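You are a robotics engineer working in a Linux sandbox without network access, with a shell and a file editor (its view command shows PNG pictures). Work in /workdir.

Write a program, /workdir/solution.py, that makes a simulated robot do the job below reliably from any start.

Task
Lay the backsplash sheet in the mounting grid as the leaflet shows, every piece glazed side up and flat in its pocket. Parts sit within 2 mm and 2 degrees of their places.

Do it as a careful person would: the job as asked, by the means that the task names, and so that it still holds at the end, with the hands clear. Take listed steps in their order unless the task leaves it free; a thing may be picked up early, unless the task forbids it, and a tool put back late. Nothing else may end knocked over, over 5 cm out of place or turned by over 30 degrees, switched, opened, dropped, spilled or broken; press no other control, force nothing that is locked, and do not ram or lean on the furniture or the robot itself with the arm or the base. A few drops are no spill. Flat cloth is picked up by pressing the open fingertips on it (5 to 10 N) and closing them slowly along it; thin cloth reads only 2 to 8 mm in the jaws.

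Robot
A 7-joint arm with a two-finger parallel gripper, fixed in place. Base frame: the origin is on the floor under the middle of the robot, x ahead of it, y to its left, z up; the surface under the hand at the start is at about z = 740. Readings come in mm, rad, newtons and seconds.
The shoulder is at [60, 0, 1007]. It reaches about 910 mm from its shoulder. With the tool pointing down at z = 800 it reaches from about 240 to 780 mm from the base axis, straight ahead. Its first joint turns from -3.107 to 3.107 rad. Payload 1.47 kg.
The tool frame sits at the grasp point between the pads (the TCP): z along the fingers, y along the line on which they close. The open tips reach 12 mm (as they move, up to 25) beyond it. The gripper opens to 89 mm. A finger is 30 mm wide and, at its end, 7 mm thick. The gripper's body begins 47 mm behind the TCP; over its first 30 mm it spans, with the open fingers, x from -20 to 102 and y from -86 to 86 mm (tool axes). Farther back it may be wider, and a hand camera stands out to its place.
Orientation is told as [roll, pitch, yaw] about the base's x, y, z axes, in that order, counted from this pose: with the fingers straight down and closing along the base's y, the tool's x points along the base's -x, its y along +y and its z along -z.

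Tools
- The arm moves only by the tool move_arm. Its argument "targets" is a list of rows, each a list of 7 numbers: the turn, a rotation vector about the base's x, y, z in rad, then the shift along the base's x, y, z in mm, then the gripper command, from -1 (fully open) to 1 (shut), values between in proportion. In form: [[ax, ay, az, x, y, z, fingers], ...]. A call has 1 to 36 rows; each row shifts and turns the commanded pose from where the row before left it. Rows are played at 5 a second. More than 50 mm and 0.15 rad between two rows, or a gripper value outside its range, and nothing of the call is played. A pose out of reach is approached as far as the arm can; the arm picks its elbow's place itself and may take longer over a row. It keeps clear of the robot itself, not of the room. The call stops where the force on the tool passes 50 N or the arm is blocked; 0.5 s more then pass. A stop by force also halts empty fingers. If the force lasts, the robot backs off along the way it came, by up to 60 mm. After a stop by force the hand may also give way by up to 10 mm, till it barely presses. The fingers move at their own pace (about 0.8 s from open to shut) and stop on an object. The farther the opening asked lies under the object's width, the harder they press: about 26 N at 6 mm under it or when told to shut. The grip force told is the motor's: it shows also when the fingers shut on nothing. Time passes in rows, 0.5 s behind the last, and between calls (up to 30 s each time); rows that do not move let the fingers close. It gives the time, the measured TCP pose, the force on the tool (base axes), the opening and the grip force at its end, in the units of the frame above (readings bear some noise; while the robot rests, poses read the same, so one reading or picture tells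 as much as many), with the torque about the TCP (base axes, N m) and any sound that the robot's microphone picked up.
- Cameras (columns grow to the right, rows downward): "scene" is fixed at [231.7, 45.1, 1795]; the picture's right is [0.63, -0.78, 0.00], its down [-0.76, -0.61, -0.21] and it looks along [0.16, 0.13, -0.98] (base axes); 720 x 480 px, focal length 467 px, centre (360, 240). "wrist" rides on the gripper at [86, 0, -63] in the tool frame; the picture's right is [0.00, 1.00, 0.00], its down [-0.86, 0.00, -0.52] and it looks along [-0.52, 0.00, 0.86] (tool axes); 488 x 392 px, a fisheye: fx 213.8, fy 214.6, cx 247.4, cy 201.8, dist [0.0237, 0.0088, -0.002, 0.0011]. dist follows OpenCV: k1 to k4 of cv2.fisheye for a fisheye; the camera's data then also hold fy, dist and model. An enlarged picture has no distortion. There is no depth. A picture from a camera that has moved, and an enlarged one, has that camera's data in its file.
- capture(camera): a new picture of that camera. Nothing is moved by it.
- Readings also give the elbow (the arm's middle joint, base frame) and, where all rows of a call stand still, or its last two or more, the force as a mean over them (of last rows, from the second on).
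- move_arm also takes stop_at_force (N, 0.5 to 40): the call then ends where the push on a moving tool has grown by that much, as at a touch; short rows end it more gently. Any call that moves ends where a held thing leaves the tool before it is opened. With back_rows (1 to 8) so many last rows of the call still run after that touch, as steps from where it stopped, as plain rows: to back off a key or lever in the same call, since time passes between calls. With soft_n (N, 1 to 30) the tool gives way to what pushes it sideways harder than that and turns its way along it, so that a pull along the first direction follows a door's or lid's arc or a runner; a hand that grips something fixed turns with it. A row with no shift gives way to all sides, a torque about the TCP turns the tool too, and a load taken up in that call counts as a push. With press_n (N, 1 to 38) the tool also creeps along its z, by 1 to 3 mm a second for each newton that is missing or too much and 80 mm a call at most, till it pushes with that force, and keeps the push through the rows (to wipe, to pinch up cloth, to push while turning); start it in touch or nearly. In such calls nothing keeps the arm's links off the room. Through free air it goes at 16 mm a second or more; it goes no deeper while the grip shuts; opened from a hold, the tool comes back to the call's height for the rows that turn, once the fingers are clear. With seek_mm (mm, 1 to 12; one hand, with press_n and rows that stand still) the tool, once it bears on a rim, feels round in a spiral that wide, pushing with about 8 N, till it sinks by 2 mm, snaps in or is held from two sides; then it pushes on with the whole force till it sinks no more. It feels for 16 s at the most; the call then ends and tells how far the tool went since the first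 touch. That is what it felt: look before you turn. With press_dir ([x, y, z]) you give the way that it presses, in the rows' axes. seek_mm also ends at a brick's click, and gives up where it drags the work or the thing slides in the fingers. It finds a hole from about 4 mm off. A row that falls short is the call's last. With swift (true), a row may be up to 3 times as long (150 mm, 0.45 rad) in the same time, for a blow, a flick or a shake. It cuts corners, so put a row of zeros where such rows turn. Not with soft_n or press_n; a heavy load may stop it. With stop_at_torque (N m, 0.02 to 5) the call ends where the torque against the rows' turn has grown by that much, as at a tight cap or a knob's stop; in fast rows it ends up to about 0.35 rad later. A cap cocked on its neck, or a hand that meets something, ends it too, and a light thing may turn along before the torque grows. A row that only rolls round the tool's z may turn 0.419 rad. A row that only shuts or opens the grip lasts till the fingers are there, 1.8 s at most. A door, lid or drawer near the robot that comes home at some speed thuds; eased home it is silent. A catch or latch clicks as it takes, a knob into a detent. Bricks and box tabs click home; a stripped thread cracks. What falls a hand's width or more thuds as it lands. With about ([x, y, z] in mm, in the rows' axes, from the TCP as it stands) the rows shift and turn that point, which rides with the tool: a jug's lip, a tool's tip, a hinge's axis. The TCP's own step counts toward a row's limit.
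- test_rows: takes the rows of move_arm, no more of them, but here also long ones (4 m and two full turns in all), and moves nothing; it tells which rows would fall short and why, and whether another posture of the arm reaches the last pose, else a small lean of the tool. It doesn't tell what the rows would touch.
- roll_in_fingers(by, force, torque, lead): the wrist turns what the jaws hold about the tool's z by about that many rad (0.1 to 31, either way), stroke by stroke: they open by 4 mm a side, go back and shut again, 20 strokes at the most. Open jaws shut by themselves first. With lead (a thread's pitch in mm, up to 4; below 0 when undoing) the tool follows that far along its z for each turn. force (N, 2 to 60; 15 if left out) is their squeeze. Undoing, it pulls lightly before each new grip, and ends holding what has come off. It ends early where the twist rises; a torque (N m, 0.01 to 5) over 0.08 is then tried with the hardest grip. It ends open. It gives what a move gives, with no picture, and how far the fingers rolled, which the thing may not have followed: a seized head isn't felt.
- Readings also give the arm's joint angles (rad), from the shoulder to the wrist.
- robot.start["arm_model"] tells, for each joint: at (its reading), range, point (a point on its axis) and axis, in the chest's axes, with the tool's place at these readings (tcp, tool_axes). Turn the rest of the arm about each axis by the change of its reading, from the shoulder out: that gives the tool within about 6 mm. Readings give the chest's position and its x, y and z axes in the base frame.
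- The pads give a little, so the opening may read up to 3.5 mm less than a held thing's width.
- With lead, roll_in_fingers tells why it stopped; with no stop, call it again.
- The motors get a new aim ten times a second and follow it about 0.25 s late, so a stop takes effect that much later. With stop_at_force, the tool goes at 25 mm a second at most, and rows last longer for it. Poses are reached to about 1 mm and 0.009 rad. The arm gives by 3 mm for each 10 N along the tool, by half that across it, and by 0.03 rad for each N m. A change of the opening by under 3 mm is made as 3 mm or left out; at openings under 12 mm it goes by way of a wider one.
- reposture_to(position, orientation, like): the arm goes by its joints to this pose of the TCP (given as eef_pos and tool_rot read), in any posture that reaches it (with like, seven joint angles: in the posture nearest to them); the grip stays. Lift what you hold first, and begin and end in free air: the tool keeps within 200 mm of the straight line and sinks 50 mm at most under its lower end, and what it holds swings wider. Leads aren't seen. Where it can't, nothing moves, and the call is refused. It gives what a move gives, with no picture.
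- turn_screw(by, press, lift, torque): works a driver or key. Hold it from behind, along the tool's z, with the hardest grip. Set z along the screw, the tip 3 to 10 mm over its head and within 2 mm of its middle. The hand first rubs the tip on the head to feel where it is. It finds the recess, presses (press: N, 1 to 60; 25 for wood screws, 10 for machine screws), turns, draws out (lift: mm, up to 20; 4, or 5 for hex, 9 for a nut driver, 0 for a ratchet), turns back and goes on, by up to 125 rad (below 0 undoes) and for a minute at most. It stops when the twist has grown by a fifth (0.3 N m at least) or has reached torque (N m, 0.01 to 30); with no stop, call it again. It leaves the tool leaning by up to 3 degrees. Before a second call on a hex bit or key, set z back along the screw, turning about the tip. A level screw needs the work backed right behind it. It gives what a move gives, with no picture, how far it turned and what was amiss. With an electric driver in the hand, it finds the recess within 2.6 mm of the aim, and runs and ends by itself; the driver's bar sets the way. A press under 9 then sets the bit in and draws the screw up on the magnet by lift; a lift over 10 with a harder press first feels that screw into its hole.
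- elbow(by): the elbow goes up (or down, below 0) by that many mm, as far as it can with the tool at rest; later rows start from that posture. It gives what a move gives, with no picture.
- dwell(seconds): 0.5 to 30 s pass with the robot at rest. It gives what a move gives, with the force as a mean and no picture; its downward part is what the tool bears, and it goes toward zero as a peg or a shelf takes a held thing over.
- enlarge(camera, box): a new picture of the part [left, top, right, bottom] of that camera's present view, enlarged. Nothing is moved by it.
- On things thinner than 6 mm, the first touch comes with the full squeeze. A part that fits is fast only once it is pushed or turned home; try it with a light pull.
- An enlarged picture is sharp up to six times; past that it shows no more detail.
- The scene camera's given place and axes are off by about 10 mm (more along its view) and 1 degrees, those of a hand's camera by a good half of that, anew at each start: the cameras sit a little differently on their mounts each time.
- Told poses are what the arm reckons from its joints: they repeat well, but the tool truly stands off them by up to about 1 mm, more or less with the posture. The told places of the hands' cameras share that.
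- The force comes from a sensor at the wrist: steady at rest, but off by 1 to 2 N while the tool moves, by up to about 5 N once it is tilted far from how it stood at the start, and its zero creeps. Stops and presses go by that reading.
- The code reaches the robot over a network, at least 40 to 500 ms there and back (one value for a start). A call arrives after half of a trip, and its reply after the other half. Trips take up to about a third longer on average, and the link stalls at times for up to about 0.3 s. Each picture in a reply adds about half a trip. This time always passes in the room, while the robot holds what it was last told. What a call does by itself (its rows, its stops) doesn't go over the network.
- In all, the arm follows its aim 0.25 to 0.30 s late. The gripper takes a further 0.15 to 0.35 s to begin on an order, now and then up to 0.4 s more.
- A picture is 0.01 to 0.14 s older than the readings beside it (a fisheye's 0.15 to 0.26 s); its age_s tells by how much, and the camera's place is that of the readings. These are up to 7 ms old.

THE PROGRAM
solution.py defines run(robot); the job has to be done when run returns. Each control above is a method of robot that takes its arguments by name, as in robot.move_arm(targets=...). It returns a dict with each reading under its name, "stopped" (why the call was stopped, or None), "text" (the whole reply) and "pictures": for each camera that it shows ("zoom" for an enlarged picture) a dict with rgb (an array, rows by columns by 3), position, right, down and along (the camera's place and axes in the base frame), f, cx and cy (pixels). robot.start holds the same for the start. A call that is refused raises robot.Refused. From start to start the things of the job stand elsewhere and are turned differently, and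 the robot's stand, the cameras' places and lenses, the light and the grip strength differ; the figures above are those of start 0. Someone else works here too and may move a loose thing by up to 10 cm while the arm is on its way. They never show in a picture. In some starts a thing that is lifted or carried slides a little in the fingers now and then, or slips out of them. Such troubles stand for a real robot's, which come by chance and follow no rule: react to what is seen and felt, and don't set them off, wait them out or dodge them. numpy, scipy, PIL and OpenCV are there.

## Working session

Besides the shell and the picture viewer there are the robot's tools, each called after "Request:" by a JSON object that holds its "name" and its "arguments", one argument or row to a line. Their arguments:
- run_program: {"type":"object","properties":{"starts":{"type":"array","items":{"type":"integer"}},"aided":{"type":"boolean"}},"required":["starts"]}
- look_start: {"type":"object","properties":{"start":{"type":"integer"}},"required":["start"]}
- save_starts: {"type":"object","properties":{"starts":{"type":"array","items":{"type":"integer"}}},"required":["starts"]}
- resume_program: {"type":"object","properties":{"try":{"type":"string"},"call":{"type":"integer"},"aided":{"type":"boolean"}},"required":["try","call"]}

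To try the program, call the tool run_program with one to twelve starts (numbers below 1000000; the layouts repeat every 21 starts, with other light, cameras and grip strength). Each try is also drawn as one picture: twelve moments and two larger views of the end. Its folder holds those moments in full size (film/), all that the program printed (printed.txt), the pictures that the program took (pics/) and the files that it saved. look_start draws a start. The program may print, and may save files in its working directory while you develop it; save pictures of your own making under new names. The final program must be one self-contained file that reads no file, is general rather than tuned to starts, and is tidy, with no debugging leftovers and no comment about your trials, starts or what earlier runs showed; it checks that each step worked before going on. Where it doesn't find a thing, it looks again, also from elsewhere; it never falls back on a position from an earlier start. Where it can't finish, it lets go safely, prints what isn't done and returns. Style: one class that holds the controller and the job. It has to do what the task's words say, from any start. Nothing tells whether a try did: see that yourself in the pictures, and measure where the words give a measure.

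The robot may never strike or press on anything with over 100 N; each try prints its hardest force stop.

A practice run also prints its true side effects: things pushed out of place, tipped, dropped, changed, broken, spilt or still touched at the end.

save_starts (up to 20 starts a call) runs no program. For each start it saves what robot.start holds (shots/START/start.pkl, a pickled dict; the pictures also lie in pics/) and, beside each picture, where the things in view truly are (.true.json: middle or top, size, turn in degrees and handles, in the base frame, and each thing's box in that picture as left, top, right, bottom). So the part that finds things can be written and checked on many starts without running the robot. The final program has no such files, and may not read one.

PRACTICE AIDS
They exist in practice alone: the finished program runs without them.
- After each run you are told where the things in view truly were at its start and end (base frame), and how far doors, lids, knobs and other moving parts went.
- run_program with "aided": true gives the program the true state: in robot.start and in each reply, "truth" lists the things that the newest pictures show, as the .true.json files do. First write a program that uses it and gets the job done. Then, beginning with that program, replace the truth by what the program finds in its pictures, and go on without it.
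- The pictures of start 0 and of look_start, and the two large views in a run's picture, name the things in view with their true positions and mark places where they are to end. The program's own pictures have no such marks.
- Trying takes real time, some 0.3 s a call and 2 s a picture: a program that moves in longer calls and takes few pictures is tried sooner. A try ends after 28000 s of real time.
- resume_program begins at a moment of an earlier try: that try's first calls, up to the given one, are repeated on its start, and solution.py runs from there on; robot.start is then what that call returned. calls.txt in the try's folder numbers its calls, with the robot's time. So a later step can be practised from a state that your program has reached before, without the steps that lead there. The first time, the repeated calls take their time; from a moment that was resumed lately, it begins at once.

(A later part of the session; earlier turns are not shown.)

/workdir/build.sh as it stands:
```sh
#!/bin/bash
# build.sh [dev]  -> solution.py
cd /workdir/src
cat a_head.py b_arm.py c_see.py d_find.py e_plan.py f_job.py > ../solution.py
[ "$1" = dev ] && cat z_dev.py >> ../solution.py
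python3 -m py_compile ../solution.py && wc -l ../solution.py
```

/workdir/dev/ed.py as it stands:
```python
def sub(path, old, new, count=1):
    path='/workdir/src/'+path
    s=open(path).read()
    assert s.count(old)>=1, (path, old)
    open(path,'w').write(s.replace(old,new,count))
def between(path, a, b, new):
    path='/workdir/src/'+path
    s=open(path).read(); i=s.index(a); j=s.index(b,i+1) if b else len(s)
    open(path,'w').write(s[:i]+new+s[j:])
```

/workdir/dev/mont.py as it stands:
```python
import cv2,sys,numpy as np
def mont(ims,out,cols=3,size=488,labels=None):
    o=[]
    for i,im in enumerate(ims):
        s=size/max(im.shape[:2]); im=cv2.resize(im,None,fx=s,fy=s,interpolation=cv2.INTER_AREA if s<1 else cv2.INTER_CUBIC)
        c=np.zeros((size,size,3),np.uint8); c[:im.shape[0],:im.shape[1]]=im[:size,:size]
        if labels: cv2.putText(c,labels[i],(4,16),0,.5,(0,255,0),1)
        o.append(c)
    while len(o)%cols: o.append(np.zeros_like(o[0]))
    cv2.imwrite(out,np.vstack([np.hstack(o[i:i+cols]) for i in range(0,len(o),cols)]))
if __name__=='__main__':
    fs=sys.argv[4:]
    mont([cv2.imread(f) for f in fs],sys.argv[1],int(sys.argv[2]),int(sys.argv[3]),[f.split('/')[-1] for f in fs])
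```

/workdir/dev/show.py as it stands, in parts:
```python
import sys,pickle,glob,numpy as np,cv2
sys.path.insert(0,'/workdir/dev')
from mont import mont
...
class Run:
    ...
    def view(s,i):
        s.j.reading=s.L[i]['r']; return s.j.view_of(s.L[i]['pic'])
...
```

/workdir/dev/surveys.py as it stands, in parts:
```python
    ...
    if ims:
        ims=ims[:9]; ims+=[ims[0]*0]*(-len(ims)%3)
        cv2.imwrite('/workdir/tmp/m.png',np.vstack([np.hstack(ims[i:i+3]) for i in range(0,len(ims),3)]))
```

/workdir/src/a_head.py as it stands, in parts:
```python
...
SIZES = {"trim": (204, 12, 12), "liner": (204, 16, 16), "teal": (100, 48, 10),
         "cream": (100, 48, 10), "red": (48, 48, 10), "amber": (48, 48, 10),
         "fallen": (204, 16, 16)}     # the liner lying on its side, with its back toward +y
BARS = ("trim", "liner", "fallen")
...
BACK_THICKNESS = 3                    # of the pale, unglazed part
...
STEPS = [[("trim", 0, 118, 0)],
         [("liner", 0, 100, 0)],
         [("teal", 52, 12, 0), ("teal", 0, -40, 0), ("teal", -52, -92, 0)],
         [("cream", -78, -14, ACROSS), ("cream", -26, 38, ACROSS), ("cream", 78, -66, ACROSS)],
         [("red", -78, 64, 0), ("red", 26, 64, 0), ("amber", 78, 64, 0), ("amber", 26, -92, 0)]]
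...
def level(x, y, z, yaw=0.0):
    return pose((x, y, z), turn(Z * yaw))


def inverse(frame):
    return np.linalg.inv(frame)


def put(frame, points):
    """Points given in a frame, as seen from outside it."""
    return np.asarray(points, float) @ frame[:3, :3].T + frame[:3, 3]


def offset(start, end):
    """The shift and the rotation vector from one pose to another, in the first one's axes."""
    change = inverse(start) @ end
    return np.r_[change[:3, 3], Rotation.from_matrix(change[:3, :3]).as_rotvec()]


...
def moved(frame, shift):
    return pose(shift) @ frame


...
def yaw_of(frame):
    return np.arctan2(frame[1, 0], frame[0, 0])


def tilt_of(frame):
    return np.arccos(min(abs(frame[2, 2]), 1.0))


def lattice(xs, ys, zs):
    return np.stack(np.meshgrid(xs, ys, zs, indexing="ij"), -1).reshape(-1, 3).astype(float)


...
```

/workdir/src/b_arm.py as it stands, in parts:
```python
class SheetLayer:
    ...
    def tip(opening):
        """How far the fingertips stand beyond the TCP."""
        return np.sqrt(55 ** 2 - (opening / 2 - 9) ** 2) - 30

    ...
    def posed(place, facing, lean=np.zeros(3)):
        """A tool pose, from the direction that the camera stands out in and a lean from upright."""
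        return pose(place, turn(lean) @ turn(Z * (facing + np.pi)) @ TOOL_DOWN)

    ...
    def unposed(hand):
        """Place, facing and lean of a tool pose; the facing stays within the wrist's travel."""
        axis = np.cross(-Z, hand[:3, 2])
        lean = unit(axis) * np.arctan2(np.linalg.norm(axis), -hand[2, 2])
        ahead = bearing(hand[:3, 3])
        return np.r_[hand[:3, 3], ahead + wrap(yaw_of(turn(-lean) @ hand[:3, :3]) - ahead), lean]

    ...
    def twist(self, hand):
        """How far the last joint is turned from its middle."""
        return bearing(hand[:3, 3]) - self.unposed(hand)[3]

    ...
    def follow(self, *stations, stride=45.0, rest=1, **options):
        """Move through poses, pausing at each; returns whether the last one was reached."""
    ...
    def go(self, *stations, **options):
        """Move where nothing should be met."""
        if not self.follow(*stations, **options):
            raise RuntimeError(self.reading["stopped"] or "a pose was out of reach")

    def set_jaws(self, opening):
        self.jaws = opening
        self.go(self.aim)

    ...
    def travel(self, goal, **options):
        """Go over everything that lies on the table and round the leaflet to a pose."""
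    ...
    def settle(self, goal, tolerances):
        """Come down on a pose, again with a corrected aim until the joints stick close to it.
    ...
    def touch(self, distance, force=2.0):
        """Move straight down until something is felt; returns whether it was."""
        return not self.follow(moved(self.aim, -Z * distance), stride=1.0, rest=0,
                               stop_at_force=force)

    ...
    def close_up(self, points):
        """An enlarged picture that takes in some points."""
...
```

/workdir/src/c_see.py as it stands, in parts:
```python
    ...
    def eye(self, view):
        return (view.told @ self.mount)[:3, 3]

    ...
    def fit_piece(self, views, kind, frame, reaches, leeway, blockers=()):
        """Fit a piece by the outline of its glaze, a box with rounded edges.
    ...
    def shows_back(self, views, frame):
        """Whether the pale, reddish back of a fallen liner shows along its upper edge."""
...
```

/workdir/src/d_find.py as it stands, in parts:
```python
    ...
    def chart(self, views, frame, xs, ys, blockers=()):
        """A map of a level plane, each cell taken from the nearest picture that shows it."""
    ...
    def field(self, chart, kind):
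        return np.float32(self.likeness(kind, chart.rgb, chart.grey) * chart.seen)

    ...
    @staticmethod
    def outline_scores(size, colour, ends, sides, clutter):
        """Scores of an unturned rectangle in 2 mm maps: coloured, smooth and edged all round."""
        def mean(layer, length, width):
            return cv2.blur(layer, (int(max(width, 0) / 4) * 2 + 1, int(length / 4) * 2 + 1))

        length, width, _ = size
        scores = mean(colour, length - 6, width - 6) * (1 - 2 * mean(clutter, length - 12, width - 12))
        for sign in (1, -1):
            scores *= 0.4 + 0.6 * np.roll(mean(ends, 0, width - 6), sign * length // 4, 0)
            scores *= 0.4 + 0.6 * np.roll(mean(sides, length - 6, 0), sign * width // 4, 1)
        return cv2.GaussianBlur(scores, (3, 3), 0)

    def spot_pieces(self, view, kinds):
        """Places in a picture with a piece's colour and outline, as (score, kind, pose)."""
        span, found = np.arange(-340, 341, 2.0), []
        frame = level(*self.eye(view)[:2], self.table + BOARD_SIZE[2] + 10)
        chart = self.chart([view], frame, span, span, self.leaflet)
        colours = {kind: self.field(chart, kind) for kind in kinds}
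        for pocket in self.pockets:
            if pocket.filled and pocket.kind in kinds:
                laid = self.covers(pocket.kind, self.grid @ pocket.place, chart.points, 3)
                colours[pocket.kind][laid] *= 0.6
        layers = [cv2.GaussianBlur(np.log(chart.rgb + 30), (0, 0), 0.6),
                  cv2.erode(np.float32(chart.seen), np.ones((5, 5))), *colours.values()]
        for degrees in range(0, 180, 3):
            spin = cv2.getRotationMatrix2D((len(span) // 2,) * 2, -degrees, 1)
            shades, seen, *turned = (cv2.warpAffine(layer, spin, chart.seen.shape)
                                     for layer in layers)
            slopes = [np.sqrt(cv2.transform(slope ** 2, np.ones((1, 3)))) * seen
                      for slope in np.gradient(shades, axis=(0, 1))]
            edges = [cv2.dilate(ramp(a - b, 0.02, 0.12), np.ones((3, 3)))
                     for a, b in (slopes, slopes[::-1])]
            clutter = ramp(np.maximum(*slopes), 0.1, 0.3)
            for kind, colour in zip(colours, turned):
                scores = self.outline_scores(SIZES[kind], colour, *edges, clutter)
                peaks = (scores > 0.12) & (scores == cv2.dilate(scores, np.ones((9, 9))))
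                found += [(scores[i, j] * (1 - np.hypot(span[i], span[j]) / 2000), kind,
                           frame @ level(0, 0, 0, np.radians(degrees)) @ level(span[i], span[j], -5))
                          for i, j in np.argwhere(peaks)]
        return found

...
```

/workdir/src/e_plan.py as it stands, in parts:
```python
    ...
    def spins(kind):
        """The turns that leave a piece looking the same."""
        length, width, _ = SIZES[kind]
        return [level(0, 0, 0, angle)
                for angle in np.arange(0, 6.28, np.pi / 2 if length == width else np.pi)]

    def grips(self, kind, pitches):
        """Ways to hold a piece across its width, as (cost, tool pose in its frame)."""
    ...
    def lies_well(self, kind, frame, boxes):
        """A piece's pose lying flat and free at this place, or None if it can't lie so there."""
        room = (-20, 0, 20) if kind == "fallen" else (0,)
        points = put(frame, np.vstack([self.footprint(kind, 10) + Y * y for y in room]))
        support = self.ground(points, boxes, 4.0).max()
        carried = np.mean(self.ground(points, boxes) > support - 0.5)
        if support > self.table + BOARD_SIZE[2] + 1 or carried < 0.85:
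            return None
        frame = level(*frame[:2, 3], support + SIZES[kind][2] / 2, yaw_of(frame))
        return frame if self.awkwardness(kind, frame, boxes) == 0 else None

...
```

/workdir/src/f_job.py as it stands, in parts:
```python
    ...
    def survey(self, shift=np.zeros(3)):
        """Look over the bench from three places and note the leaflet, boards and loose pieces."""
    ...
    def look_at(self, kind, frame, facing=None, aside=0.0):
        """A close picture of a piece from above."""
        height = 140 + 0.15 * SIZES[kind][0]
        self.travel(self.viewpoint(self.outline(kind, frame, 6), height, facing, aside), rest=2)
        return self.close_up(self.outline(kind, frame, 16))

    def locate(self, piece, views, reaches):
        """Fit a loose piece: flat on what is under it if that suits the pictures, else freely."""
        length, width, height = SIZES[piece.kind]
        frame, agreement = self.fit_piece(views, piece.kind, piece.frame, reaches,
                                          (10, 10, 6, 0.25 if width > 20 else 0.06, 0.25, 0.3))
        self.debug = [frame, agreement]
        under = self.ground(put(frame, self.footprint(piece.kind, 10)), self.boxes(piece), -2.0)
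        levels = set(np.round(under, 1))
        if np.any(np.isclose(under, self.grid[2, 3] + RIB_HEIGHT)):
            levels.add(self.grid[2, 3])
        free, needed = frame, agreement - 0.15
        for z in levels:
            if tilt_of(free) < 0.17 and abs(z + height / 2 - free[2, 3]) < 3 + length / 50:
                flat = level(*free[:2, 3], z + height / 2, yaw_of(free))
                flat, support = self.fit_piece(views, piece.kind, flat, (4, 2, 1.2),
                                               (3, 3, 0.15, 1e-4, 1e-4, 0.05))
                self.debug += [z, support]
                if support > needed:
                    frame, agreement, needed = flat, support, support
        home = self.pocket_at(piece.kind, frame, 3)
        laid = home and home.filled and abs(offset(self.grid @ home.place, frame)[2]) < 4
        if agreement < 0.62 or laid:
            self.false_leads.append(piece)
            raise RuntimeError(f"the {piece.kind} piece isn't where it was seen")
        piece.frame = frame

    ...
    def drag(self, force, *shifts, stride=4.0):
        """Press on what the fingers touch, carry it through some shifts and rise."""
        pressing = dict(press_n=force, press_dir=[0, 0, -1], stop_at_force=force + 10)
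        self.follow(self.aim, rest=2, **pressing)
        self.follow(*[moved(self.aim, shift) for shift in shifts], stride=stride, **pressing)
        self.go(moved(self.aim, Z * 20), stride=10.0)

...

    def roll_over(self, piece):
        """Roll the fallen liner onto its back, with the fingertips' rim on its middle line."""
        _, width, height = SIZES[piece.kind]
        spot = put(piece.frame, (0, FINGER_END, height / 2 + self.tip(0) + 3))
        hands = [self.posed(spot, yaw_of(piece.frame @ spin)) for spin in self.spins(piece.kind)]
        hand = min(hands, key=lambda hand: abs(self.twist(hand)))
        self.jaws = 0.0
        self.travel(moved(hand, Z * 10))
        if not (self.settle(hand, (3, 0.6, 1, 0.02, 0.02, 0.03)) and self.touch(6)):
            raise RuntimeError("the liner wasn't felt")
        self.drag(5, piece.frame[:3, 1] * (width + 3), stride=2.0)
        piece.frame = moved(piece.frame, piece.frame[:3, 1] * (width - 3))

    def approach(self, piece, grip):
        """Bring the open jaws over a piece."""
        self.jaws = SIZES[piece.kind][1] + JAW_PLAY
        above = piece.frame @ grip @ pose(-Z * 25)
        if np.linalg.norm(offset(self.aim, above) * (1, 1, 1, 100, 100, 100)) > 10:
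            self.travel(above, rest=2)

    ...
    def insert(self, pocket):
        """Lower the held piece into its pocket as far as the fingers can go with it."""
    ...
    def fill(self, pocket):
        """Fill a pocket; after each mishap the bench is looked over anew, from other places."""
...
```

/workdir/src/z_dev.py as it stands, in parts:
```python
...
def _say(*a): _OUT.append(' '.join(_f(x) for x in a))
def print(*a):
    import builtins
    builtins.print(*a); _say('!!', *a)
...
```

View /workdir/tmp/m.png

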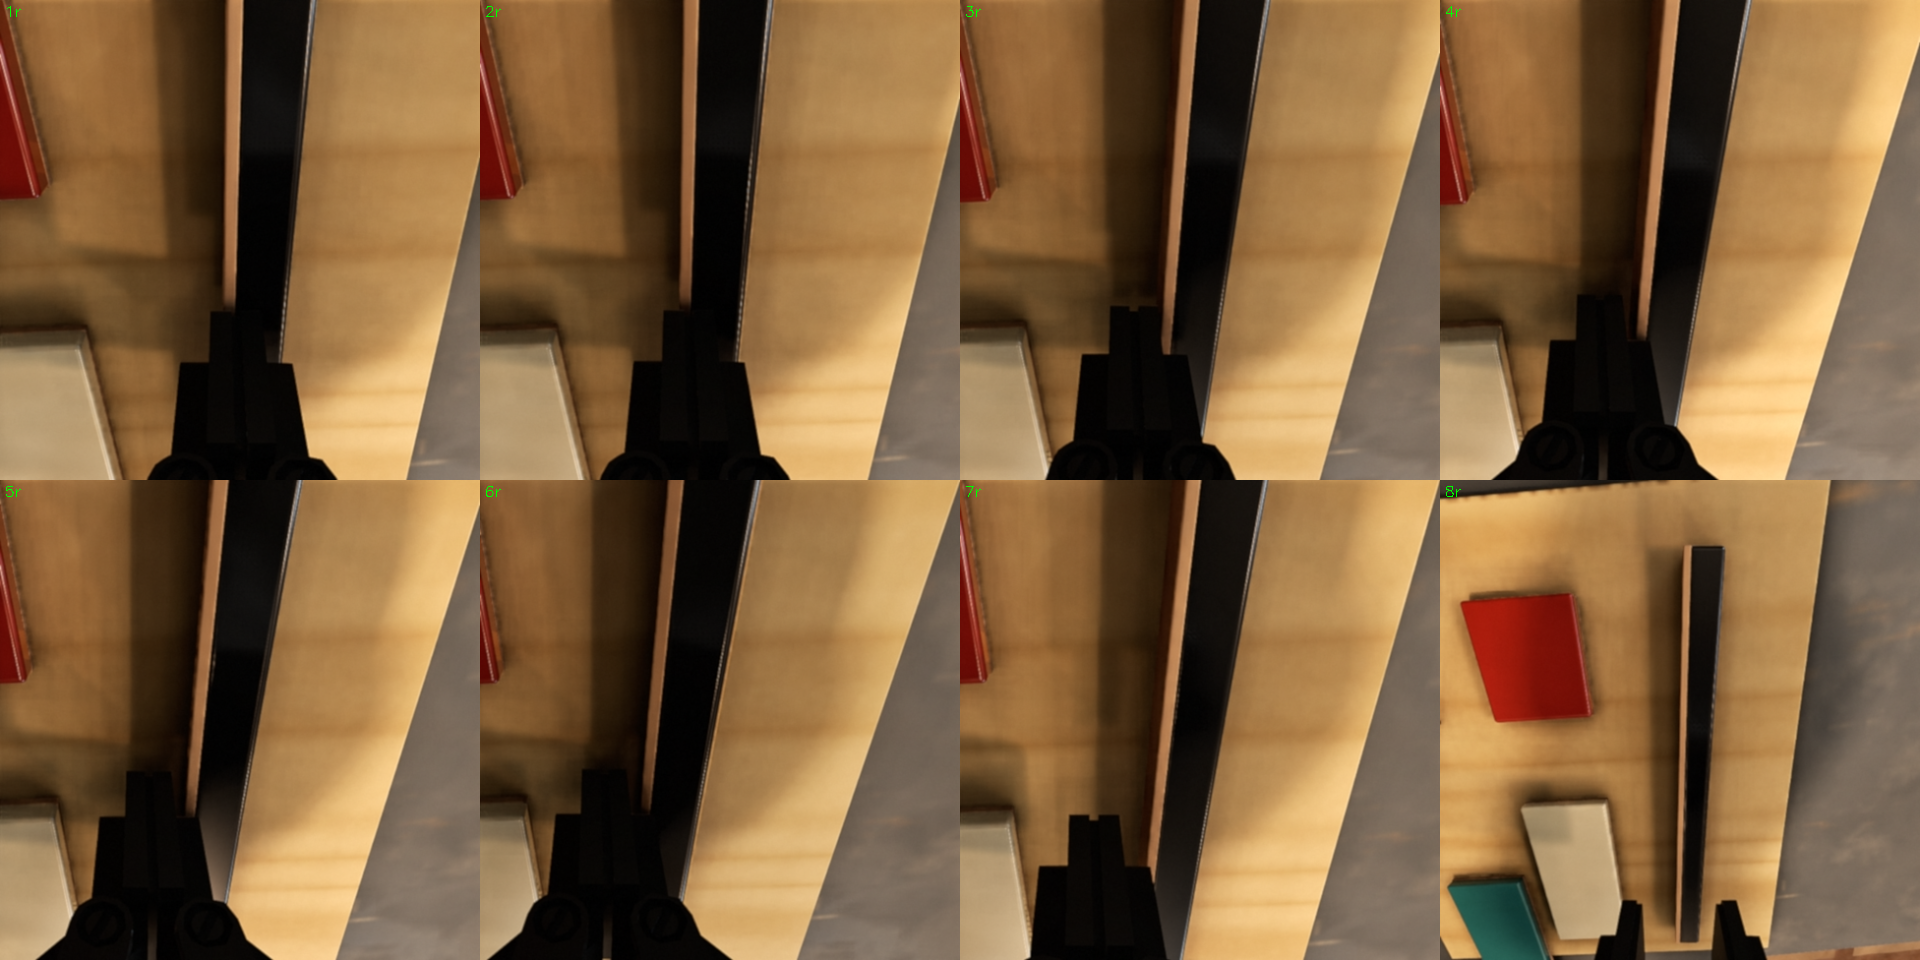

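```bash
cd /workdir; cat > tmp/s.py <<'E'
p=SimpleNamespace(kind='fallen',frame=level(474.3,-197.3,759.9,np.radians(-8.6)))
j.loose=[p]
for y0,force,stride in ((2,5,2.0),(0,5,2.0),(3.5,5,2.0)):
    way=p.frame[:3,1]
    j.set_jaws(30.); op=j.reading['opening']
    spot=put(p.frame,(0,y0-op/2,8+j.tip(op)+3))
    hand=min((j.posed(spot,yaw_of(p.frame@s)) for s in j.spins('liner')),key=lambda h:abs(j.twist(h)))
    j.travel(moved(hand,Z*10)); j.settle(hand,(3,.5,1,.02,.02,.03))
    def rep(t):
        v=j.close_up(put(p.frame,lattice((-40,80),(-25,35),(-8,15))))
        _say(t,put(inverse(p.frame),j.hand[:3,3]-Z*j.tip(op)+way*op/2),np.array(j.reading['force'])@p.frame[:3,:3],j.reading['opening'],v.n)
    j.touch(6)
    pr=dict(press_n=force,press_dir=[0,0,-1])
    j.follow(j.aim,rest=2,**pr); rep('press')
    for k in range(4):
        j.follow(moved(j.aim,way*4.5),stride=stride,**pr); rep('step')
    j.go(moved(j.aim,Z*20),stride=10.); rep('end')
    j.jaws=26.
    V=[j.look_at('liner',moved(p.frame,way*8),j.unposed(j.hand)[3],a) for a in (0,45,-45)]
    F,q=j.fit_piece(V,'fallen',p.frame,(8,4,2.5,1.5),(10,10,0.2,1e-3,1e-3,0.3))
    _say('now',offset(p.frame,F),q,j.shows_back(V,F))
    if not j.shows_back(V,F): break
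    p.frame=F
E
python3 dev/exp.py 023_start0 '[0]' tmp/s.py
```

```text
1642 ../solution.py
```

Request:
{"name": "resume_program", "arguments": {
  "try": "023_start0",
  "call": 72
}}

```text
start 0: the program ran to its end; ended at 141 s after 23 calls; force stops 0; side effects: none; picture: runs/027_start0/film.png
truly, at the start (base frame, mm): tile mounting grid middle [512.0, 152.0, 748.0], turned -87.0 degrees; herringbone tile middle [396.0, 350.0, 757.0], turned -10.0 degrees; herringbone tile middle [422.0, 429.0, 757.0], turned -4.0 degrees; herringbone tile middle [483.0, 536.0, 757.0], turned 106.0 degrees; herringbone tile middle [548.0, 340.0, 757.0], turned -4.0 degrees; herringbone tile middle [387.0, -56.0, 757.0], turned -5.0 degrees; herringbone tile middle [431.0, -122.0, 757.0], turned -5.0 degrees; accent tile middle [521.0, 418.0, 757.0], turned 114.0 degrees; accent tile middle [556.0, -53.0, 757.0], turned -5.0 degrees; accent tile middle [548.0, -133.0, 757.0], turned -5.0 degrees; accent tile middle [561.0, 500.0, 757.0], turned -4.0 degrees; pencil liner middle [475.0, -189.0, 760.0], turned -5.0 degrees; brass edge trim middle [471.0, -235.0, 758.0], turned -5.0 degrees; tile board middle [488.0, 425.0, 746.0], turned -94.0 degrees
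truly, at the end (base frame, mm): tile mounting grid middle [512.0, 152.0, 748.0], turned -87.0 degrees; herringbone tile middle [396.0, 350.0, 757.0], turned -10.0 degrees; herringbone tile middle [422.0, 429.0, 757.0], turned -4.0 degrees; herringbone tile middle [483.0, 536.0, 757.0], turned 106.0 degrees; herringbone tile middle [548.0, 340.0, 757.0], turned -4.0 degrees; herringbone tile middle [387.0, -56.0, 757.0], turned -5.0 degrees; herringbone tile middle [431.0, -122.0, 757.0], turned -5.0 degrees; accent tile middle [521.0, 418.0, 757.0], turned 114.0 degrees; accent tile middle [556.0, -53.0, 757.0], turned -5.0 degrees; accent tile middle [548.0, -133.0, 757.0], turned -5.0 degrees; accent tile middle [561.0, 500.0, 757.0], turned -4.0 degrees; pencil liner middle [475.0, -188.0, 760.0], turned -8.0 degrees; brass edge trim middle [630.0, 158.0, 758.0], turned 93.0 degrees; trim board middle [480.0, -132.0, 746.0], turned -95.0 degrees
```

```bash
cd /workdir; cut -c1-200 runs/027_start0/dev.txt; python3 dev/show.py 027_start0 4 400 1r 2r 3r 4r 5r 6r 7r 8r
```

```text
   settle True  [ 0.29  0.31  0.47  0.11 -0.12 -0.43]
press [0.38 1.81 7.93] [-0.55 -0.39  5.7 ] 30.00 1
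step [0.44 6.07 7.63] [ 0.53 -0.83  3.1 ] 30.00 2
step [ 0.48 10.52  6.73] [ 0.03 -0.2   3.6 ] 30.50 3
step [-0.42 15.75  3.83] [0.53 0.49 0.6 ] 30.00 4
step [-0.09 19.64 -4.77] [ 0.2   0.03 -0.1 ] 30.00 5
end [-0.89 20.23 15.43] [ 0.21 -0.07 -0.2 ] 30.00 6
   shows_back False 0.03 0.04 0.25 #9
now [ 0.01 -2.39  0.08  0.   -0.    0.94] 0.30 False
   shows_back False 0.03 0.04 0.25 #9
```

View /workdir/tmp/m.png

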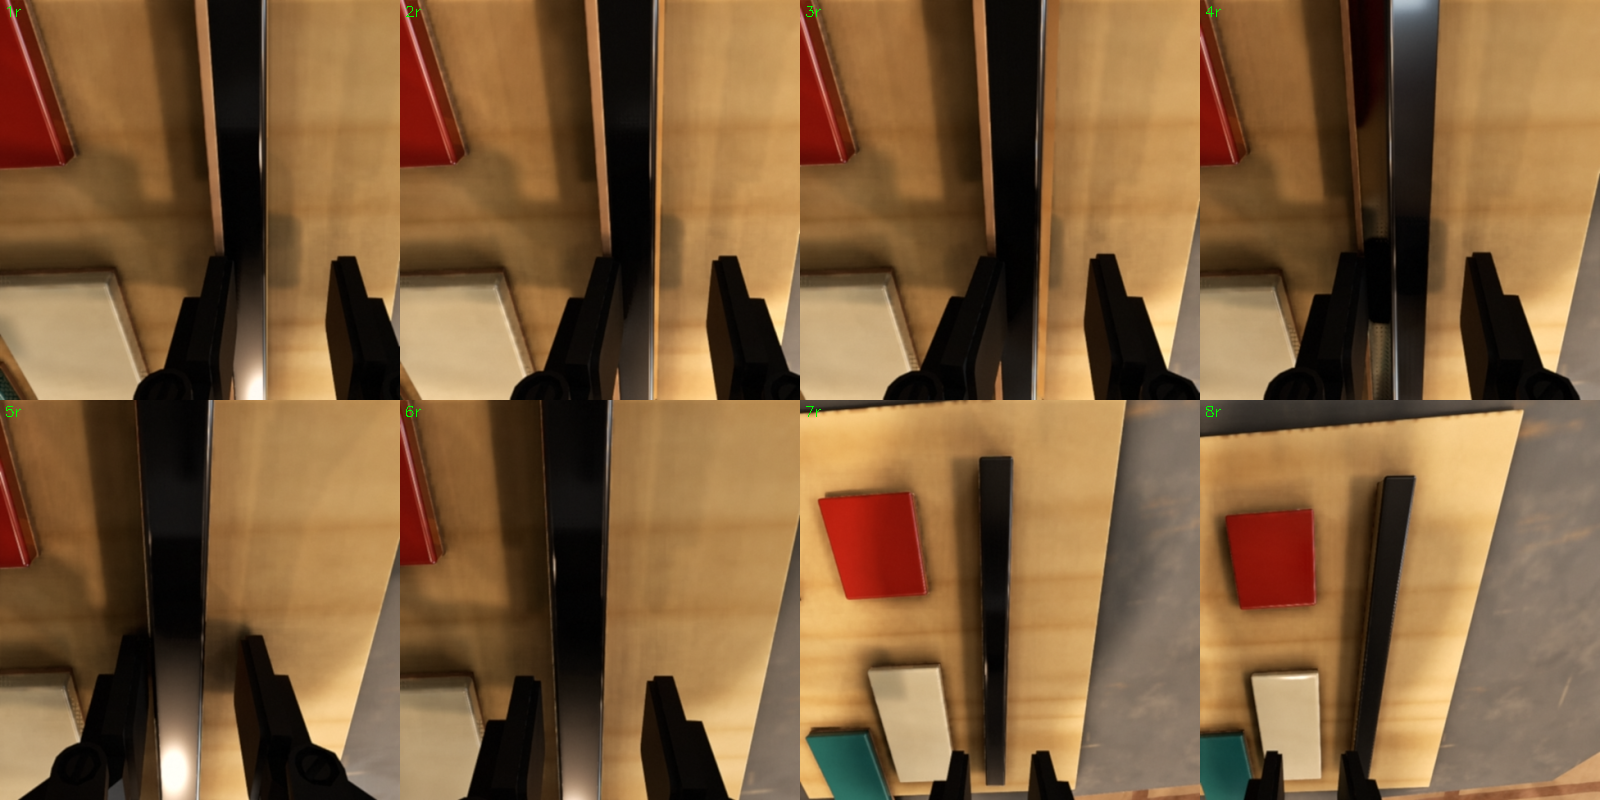

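```bash
cd /workdir; cat > tmp/t2.py <<'E'
import sys; sys.path.insert(0,'/workdir/dev')
from show import *
R=Run('023_start0'); j=R.j
j.pockets=[SimpleNamespace(kind=k,place=level(x,y,SIZES[k][2]/2,a),filled=False) for st in STEPS for k,x,y,a in st]
ims=[]
for i,F in ((1,level(475.6,-189,762,np.radians(-5.4))),(3,level(475.6,-189,762,np.radians(-5.4))),*[(i,level(474.3,-198,762,np.radians(-8.6))) for i in (7,11,13,15,17,24,26,28,30)]):
    v=R.view(i)
    if np.linalg.norm(j.eye(v)[:2]-F[:2,3])>200: continue
    ch=j.chart([v],F,np.arange(-130,131,2.),np.arange(-30,31,2.))
    full=j.chart([v],F,np.arange(-340,341,4.),np.arange(-340,341,4.)); ch.grey[:]=full.grey.max() if full.grey.max()>-1 else np.median(full.grey[full.seen])
    f=j.field(ch,'liner')
    c=sorted([c for c in j.spot_pieces(v,{'liner'}) if np.linalg.norm(c[2][:2,3]-F[:2,3])<30],key=lambda c:-c[0])
    print(i,put(inverse(F),j.eye(v)),f[15:-15].mean(0)[8:23],[round(x[0],2) for x in c[:2]])
    ims.append(np.hstack([np.uint8(ch.rgb[...,::-1]),np.uint8(np.dstack([f*255]*3))]))
cv2.imwrite('/workdir/tmp/m.png',cv2.resize(np.hstack(ims),None,fx=4,fy=4,interpolation=cv2.INTER_NEAREST))
E
python3 tmp/t2.py
```

```text
1 [ 57.98  51.11 362.92] [0.12 0.18 0.36 0.94 1.   1.   1.   1.   1.   1.   0.97 0.88 0.6  0.63 0.65] [np.float64(0.66), np.float64(0.45)]
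7 [ 53.95  63.34 363.61] [0.1  0.18 0.28 0.85 1.   1.   1.   1.   0.96 0.84 0.05 0.54 0.28 0.68 0.71] []
13 [ 77.3  102.22 363.53] [0.02 0.06 0.14 0.74 0.88 0.89 0.93 0.99 0.95 0.39 0.02 0.43 0.04 0.63 0.67] []
17 [ 12.62  51.6  363.82] [0.18 0.26 0.35 0.66 1.   1.   1.   1.   1.   0.92 0.14 0.47 0.29 0.63 0.66] [np.float64(0.2)]
24 [ 38.67 104.37 362.73] [0.   0.02 0.14 0.97 1.   1.   1.   1.   0.97 0.1  0.19 0.07 0.2  0.68 0.75] []
30 [ 38.33  21.61 362.42] [0.05 0.11 0.17 0.45 0.81 0.73 0.71 0.7  0.69 0.63 0.01 0.17 0.2  0.36 0.36] [np.float64(0.2)]
```

View /workdir/tmp/m.png

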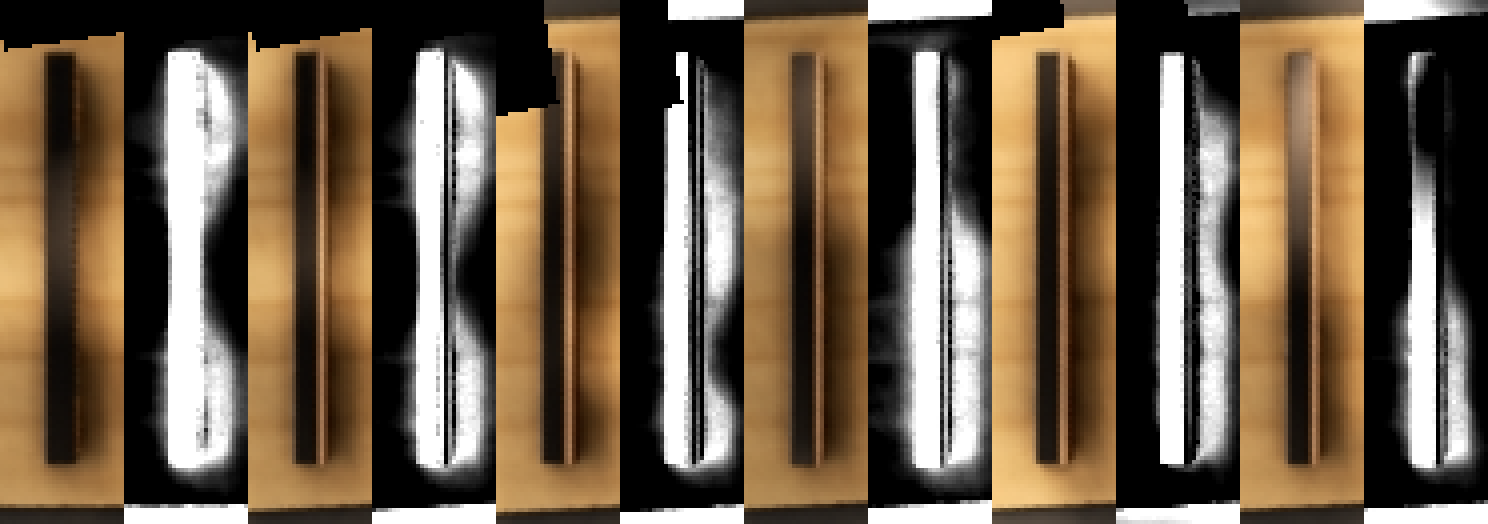

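```bash
cd /workdir; python3 - <<'E'
import sys; sys.path.insert(0,'dev')
from ed import *
sub('d_find.py','def outline_scores(size, colour,','def outline_scores(length, width, colour,')
sub('d_find.py','''        length, width, _ = size
        scores = mean(colour, length - 6, width - 6) * (1 - 2 * mean(clutter, length - 12, width - 12))
''','''        smooth = 1 - 2 * mean(clutter, length - 12, width - 12)
        scores = mean(colour, length - 6, width - 6) * smooth
''')
sub('d_find.py','''                scores = self.outline_scores(SIZES[kind], colour, *edges, clutter)
''','''                length, width, _ = SIZES[kind]
                widths = [width, width - BACK_THICKNESS] if kind == "liner" else [width]
                scores = np.max([self.outline_scores(length, side, colour, *edges, clutter)
                                 for side in widths], 0)
''')
sub('f_job.py','''            if tilt_of(free) < 0.17 and abs(''','''            if slope < 0.17 and abs(''')
sub('f_job.py','''        free, needed = frame, agreement - 0.15
''','''        free, needed = frame, agreement - 0.15
        slope = abs(free[2, 0]) if piece.kind in BARS else tilt_of(free)
''')
between('f_job.py','    def roll_over(','    def approach(','''    def roll_over(self, piece):
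        """Roll the fallen liner onto its back, with a pad's rubber edge just past its middle."""
        _, width, height = SIZES[piece.kind]
        self.jaws = width + 14
        spot = put(piece.frame, (0, 2 - self.jaws / 2, height / 2 + self.tip(self.jaws) + 3))
        hands = [self.posed(spot, yaw_of(piece.frame @ spin)) for spin in self.spins(piece.kind)]
        hand = min(hands, key=lambda hand: abs(self.twist(hand)))
        self.travel(moved(hand, Z * 10))
        if not (self.settle(hand, (3, 0.6, 1, 0.02, 0.02, 0.03)) and self.touch(6)):
            raise RuntimeError("the liner wasn't felt")
        self.drag(5, piece.frame[:3, 1] * (width + 1), stride=2.0)
        piece.frame = moved(piece.frame, piece.frame[:3, 1] * 0.6 * width)

''')
sub('e_plan.py','room = (-20, 0, 20) if','room = (-28, -14, 0, 20) if')
E
python3 tmp/t2.py; cd dev; timeout 560 python3 surveys.py '013*' '014*' '015*' '016*' '023*' 2>&1 | tail -40 | cut -c1-200
```

```text
1 [ 57.98  51.11 362.92] [0.12 0.18 0.36 0.94 1.   1.   1.   1.   1.   1.   0.97 0.88 0.6  0.63 0.65] [np.float64(0.76), np.float64(0.54)]
7 [ 53.95  63.34 363.61] [0.1  0.18 0.28 0.85 1.   1.   1.   1.   0.96 0.84 0.05 0.54 0.28 0.68 0.71] [np.float64(0.41), np.float64(0.14)]
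13 [ 77.3  102.22 363.53] [0.02 0.06 0.14 0.74 0.88 0.89 0.93 0.99 0.95 0.39 0.02 0.43 0.04 0.63 0.67] [np.float64(0.28), np.float64(0.13)]
17 [ 12.62  51.6  363.82] [0.18 0.26 0.35 0.66 1.   1.   1.   1.   1.   0.92 0.14 0.47 0.29 0.63 0.66] [np.float64(0.42), np.float64(0.14)]
24 [ 38.67 104.37 362.73] [0.   0.02 0.14 0.97 1.   1.   1.   1.   0.97 0.1  0.19 0.07 0.2  0.68 0.75] [np.float64(0.4), np.float64(0.13)]
30 [ 38.33  21.61 362.42] [0.05 0.11 0.17 0.45 0.81 0.73 0.71 0.7  0.69 0.63 0.01 0.17 0.2  0.36 0.36] [np.float64(0.34), np.float64(0.17)]
014_start9#74 ['decoy teal 0.37']
014_start9#96 ['decoy cream 0.36']
015_start1#37 ['decoy teal 0.42', 'decoy teal 0.36']
015_start1#63 ['decoy cream 0.37']
015_start1#80 ['decoy cream 0.39']
015_start1#92 ['decoy cream 0.39']
015_start1#108 ['decoy cream 0.36']
015_start1#112 ['decoy cream 0.37', 'decoy cream 0.37']
015_start1#116 ['decoy cream 0.39']
015_start16#7 ['weak teal 0.50']
015_start16#25 ['weak teal 0.31', 'decoy liner 0.38']
015_start16#32 ['weak teal 0.16']
015_start16#52 ['weak teal 0.31']
015_start16#63 ['teal 0.36 [530.61 420.69]', 'decoy teal 0.36']
015_start16#70 ['decoy teal 0.36']
015_start16#84 ['teal 0.31 [532.46 420.63]']
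015_start16#91 ['teal 0.39 [530.94 422.55]', 'decoy teal 0.39']
015_start19#8 ['weak amber 0.37']
015_start19#32 ['weak cream 0.47', 'weak amber 0.29']
015_start19#86 ['weak red 0.36', 'weak amber 0.30']
015_start2#25 ['weak liner 0.46']
015_start2#32 ['weak liner 0.43']
015_start2#38 ['weak liner 0.40']
015_start2#44 ['weak liner 0.35']
015_start2#48 ['weak liner 0.48']
015_start2#54 ['weak liner 0.50']
015_start2#67 ['liner 0.47 [486.42 506.9 ]', 'decoy liner 0.47']
015_start2#76 ['liner 0.21 [403.39 196.44]']
015_start2#80 ['liner 0.57 [471.59 520.27]', 'decoy liner 0.57']
015_start2#84 ['liner 0.27 [486.84 504.68]']
Traceback (most recent call last):
  File "/workdir/dev/surveys.py", line 37, in <module>
    for name,R,views,known in surveys(pat):
                              ~~~~~~~^^^^^
  File "/workdir/dev/surveys.py", line 7, in surveys
    R=Run(os.path.basename(d)); lines=open(d+'/dev.txt').read().split('\n'); j=R.j
  File "/workdir/dev/show.py", line 15, in __init__
    f=[f for e in s.L for f in e['fits']][-1]; j.mount=f['mount']; j.cast=f['cast']
      ~~~~~~~~~~~~~~~~~~~~~~~~~~~~~~~~~~~^^^^
IndexError: list index out of range
```

```bash
cd /workdir/dev; sed -i 's/ims=ims\[:9\]/ims=ims[-9:]/' surveys.py; timeout 560 python3 surveys.py '015_start2' 2>&1 | tail -7 | cut -c1-200; grep -v "track_grid\|settle" ../runs/015_start2/dev.txt | sed -n 14,60p | cut -c1-130
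```

```text
trim 1 true low [0.87] false high [0.12]
liner 7 true low [0.35 0.4  0.43 0.46 0.48] false high [0.57 0.47 0.27 0.25 0.24]
teal 33 true low [0.57 0.59 0.6  0.7  0.7 ] false high [0.12 0.11]
cream 33 true low [0.84 0.9  0.91 0.91 0.91] false high [0.18 0.17 0.14 0.13 0.12]
red 22 true low [0.71 0.72 0.74 0.75 0.76] false high []
amber 22 true low [0.91 0.92 0.92 0.92 0.92] false high []
fallen 0 true low [] false high []
   insert [-0.29  0.59 -1.45 -0.22  0.3  -0.15] True -0.50 try 0 #18
   feel 0.10 #18
   confirm True 1.00 #19
   fill ===== trim t 98.50 [ 0.61  0.41 -0.34 -1.37] #19
   locate liner [642.31 196.77 759.69] yaw45.2 tilt0.0 | free [644.68 199.58 754.6 ] yaw45.9 tilt9.2 0.96 751.80 0.92 #20
   locate liner [642.07 196.73 759.62] yaw45.2 tilt0.0 | free [641.81 197.2  761.36] yaw45.3 tilt6.7 0.87 751.80 0.94 #22
   locate liner [642.02 196.78 761.45] yaw45.5 tilt2.3 | free [642.02 196.78 761.45] yaw45.5 tilt2.3 0.77 751.80 0.43 #23
   pick [ 0.    0.   26.99] pitch 0.00 open 16.00 21.20 [-1.    0.34 27.51] #23
   insert RAISED the liner piece has slipped out None #23
!! Looking again: the liner piece has slipped out
   find_pieces trim* liner 0.24 0.17 0.16 0.16 teal 0.90 0.83 0.70 0.12 cream 0.95 0.95 0.94 0.11 red 0.92 0.75 amber 0.96 0.92 #2
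   locate liner [523.79 397.01 756.67] yaw106.8 tilt7.7 | free [523.79 397.01 756.67] yaw106.8 tilt7.7 0.93 751.84 0.71 751.80 0.7
   locate liner [526.27 395.2  762.45] yaw107.3 tilt2.6 | free [526.27 395.2  762.45] yaw107.3 tilt2.6 0.77 751.84 0.44 756.80 0.5
   locate RAISED the liner piece isn't where it was seen [526.51 394.87 762.69] yaw107.2 tilt2.7 0.63 751.84 0.59 756.80 0.51 751.
!! Looking again: the liner piece isn't where it was seen
   find_pieces trim* liner 0.24 0.21 0.20 0.16 teal 0.90 0.88 0.57 cream 0.94 0.92 0.90 0.18 red 0.97 0.78 amber 0.95 0.93 #33
   locate liner [472.76 293.52 746.  ] yaw44.8 tilt24.3 | free [472.76 293.52 746.  ] yaw44.8 tilt24.3 0.65 #34
   locate RAISED the liner piece isn't where it was seen [472.99 293.77 748.5 ] yaw44.8 tilt25.2 0.08 #36
!! Looking again: the liner piece isn't where it was seen
   find_pieces trim* liner 0.25 0.24 0.23 0.18 teal 0.93 0.92 0.75 cream 0.97 0.93 0.92 0.11 red 0.91 0.72 amber 0.94 0.91 #39
   locate liner [524.62 396.26 758.2 ] yaw107.1 tilt4.9 | free [524.62 396.26 758.2 ] yaw107.1 tilt4.9 0.97 751.84 0.74 756.80 0.5
   locate RAISED the liner piece isn't where it was seen [524.   394.59 762.43] yaw106.3 tilt11.9 0.56 #42
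!! Looking again: the liner piece isn't where it was seen
   find_pieces trim* liner 0.20 0.15 0.15 0.14 teal 0.88 0.84 0.59 cream 0.94 0.93 0.93 red 0.94 0.79 amber 0.95 0.94 #45
   locate RAISED the liner piece isn't where it was seen [526.89 396.92 764.78] yaw106.6 tilt2.0 0.65 751.84 0.54 756.80 0.46 751.
!! Looking again: the liner piece isn't where it was seen
   find_pieces trim* liner 0.22 0.22 0.21 0.18 teal 0.91 0.89 0.80 cream 0.95 0.94 0.93 0.11 red 0.94 0.83 amber 0.93 0.92 #49
   locate liner [523.35 399.03 750.11] yaw106.8 tilt10.4 | free [523.35 399.03 750.11] yaw106.8 tilt10.4 0.80 #50
   locate RAISED the liner piece isn't where it was seen [525.05 395.45 762.14] yaw106.3 tilt0.7 0.18 751.84 0.30 756.80 0.45 751.
!! Looking again: the liner piece isn't where it was seen
   find_pieces trim* liner 0.24 0.22 0.17 0.16 teal 0.90 0.90 0.74 cream 0.95 0.94 0.94 0.11 red 0.92 0.71 amber 0.94 0.92 #55
   locate liner [523.58 397.6  755.42] yaw107.3 tilt18.0 | free [523.58 397.6  755.42] yaw107.3 tilt18.0 0.94 #56
   locate liner [523.19 394.02 763.39] yaw106.2 tilt17.0 | free [523.19 394.02 763.39] yaw106.2 tilt17.0 0.62 #58
   locate liner [522.91 393.71 763.77] yaw105.9 tilt23.5 | free [522.91 393.71 763.77] yaw105.9 tilt23.5 0.66 #59
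   pick [ 0.    0.   26.99] pitch 0.00 open 17.90 23.40 [ 0.02  0.34 26.78] #59
   check_hold [ 0.3   0.18  0.01 -0.   -0.01  0.35] 0.62 [ 0.18 -0.    0.96 -0.   -0.53  0.26] 0.62 in hand [ 0.32  0.16 26.77] #6
   insert [ 0.54  0.13 -2.59  0.17 -0.02 -0.02] False 2.73 try 0 #62
   feel 4.10 #62
   feel -3.33 #63
   drag [-0.59 -1.34 -0.  ] #63
   feel 4.60 #63
   feel None #64
   feel 4.10 #64
   confirm False None #65
!! Looking again: the liner piece didn't go into its pocket
   find_pieces trim* liner 0.39 0.16 0.14 0.12 teal 0.89 0.85 0.60 cream 0.94 0.93 0.84 0.17 red 0.95 0.76 amber 0.95 0.95 #68
   locate liner [484.62 505.39 759.87] yaw135.4 tilt0.0 | free [485.52 504.38 764.55] yaw135.2 tilt3.9 0.71 756.80 0.50 751.84 0.6
```

View /workdir/tmp/m.png

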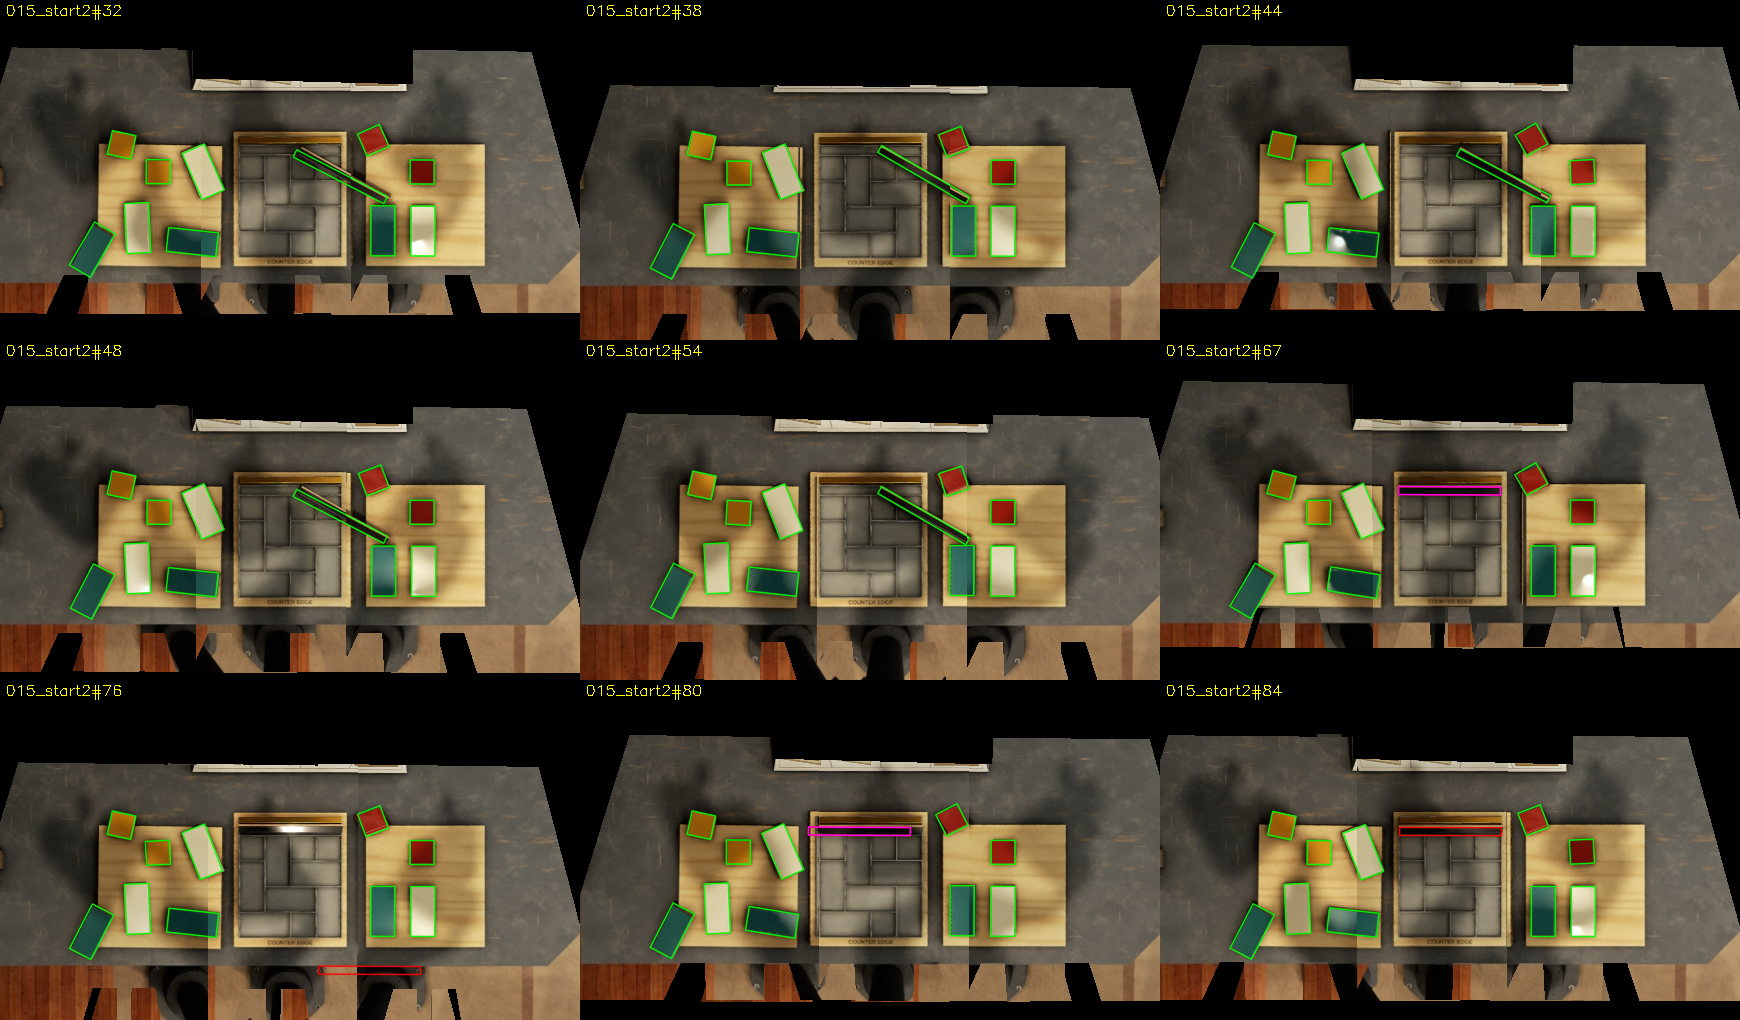

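```bash
cd /workdir; cat > tmp/s.py <<'E'
j.survey()
j.fill(j.pockets[1])
E
python3 dev/exp.py 023_start0 '[0]' tmp/s.py; grep -n enlarge runs/015_start2/calls.txt | sed -n 14,24p; awk '$1>=62 && $1<=82' runs/015_start2/calls.txt
```

```text
1646 ../solution.py
61:61 103.7 s enlarge
63:63 105.5 s enlarge
65:65 107.6 s enlarge
73:73 122.3 s enlarge
75:75 124.9 s enlarge
77:77 127.4 s enlarge
81:81 136.8 s enlarge
83:83 138.5 s enlarge
85:85 140.0 s enlarge
87:87 142.2 s enlarge
90:90 147.7 s enlarge
62 105.4 s move_arm
63 105.5 s enlarge
64 107.5 s move_arm
65 107.6 s enlarge
66 109.8 s move_arm
67 111.5 s move_arm
68 112.9 s move_arm
69 113.9 s move_arm
70 117.1 s move_arm
71 118.8 s move_arm
72 122.2 s move_arm
73 122.3 s enlarge
74 124.8 s move_arm
75 124.9 s enlarge
76 127.3 s move_arm
77 127.4 s enlarge
78 132.0 s move_arm
79 133.7 s reposture_to
80 136.7 s move_arm
81 136.8 s enlarge
82 138.4 s move_arm
```

Request:
{"name": "resume_program", "arguments": {
  "try": "023_start0",
  "call": 72
}}

```text
start 0: the program ran to its end; ended at 186 s after 49 calls; force stops 0; side effects: none; picture: runs/028_start0/film.png
truly, at the start (base frame, mm): tile mounting grid middle [512.0, 152.0, 748.0], turned -87.0 degrees; herringbone tile middle [396.0, 350.0, 757.0], turned -10.0 degrees; herringbone tile middle [422.0, 429.0, 757.0], turned -4.0 degrees; herringbone tile middle [483.0, 536.0, 757.0], turned 106.0 degrees; herringbone tile middle [548.0, 340.0, 757.0], turned -4.0 degrees; herringbone tile middle [387.0, -56.0, 757.0], turned -5.0 degrees; herringbone tile middle [431.0, -122.0, 757.0], turned -5.0 degrees; accent tile middle [521.0, 418.0, 757.0], turned 114.0 degrees; accent tile middle [556.0, -53.0, 757.0], turned -5.0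 degrees; accent tile middle [548.0, -133.0, 757.0], turned -5.0 degrees; accent tile middle [561.0, 500.0, 757.0], turned -4.0 degrees; pencil liner middle [475.0, -189.0, 760.0], turned -5.0 degrees; brass edge trim middle [471.0, -235.0, 758.0], turned -5.0 degrees; tile board middle [488.0, 425.0, 746.0], turned -94.0 degrees
truly, at the end (base frame, mm): tile mounting grid middle [512.0, 152.0, 748.0], turned -87.0 degrees; herringbone tile middle [396.0, 350.0, 757.0], turned -10.0 degrees; herringbone tile middle [422.0, 429.0, 757.0], turned -4.0 degrees; herringbone tile middle [483.0, 536.0, 757.0], turned 106.0 degrees; herringbone tile middle [548.0, 340.0, 757.0], turned -4.0 degrees; herringbone tile middle [387.0, -56.0, 757.0], turned -5.0 degrees; herringbone tile middle [431.0, -122.0, 757.0], turned -5.0 degrees; accent tile middle [521.0, 418.0, 757.0], turned 114.0 degrees; accent tile middle [556.0, -53.0, 757.0], turned -5.0 degrees; accent tile middle [549.0, -133.0, 757.0], turned -5.0 degrees; accent tile middle [561.0, 500.0, 757.0], turned -4.0 degrees; pencil liner middle [612.0, 158.0, 760.0], turned 93.0 degrees; brass edge trim middle [630.0, 158.0, 758.0], turned 93.0 degrees; backsplash leaflet middle [784.0, 261.0, 873.0], turned -86.0 degrees; trim board middle [480.0, -132.0, 746.0], turned -95.0 degrees; tile board middle [488.0, 425.0, 746.0], turned -94.0 degrees
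```

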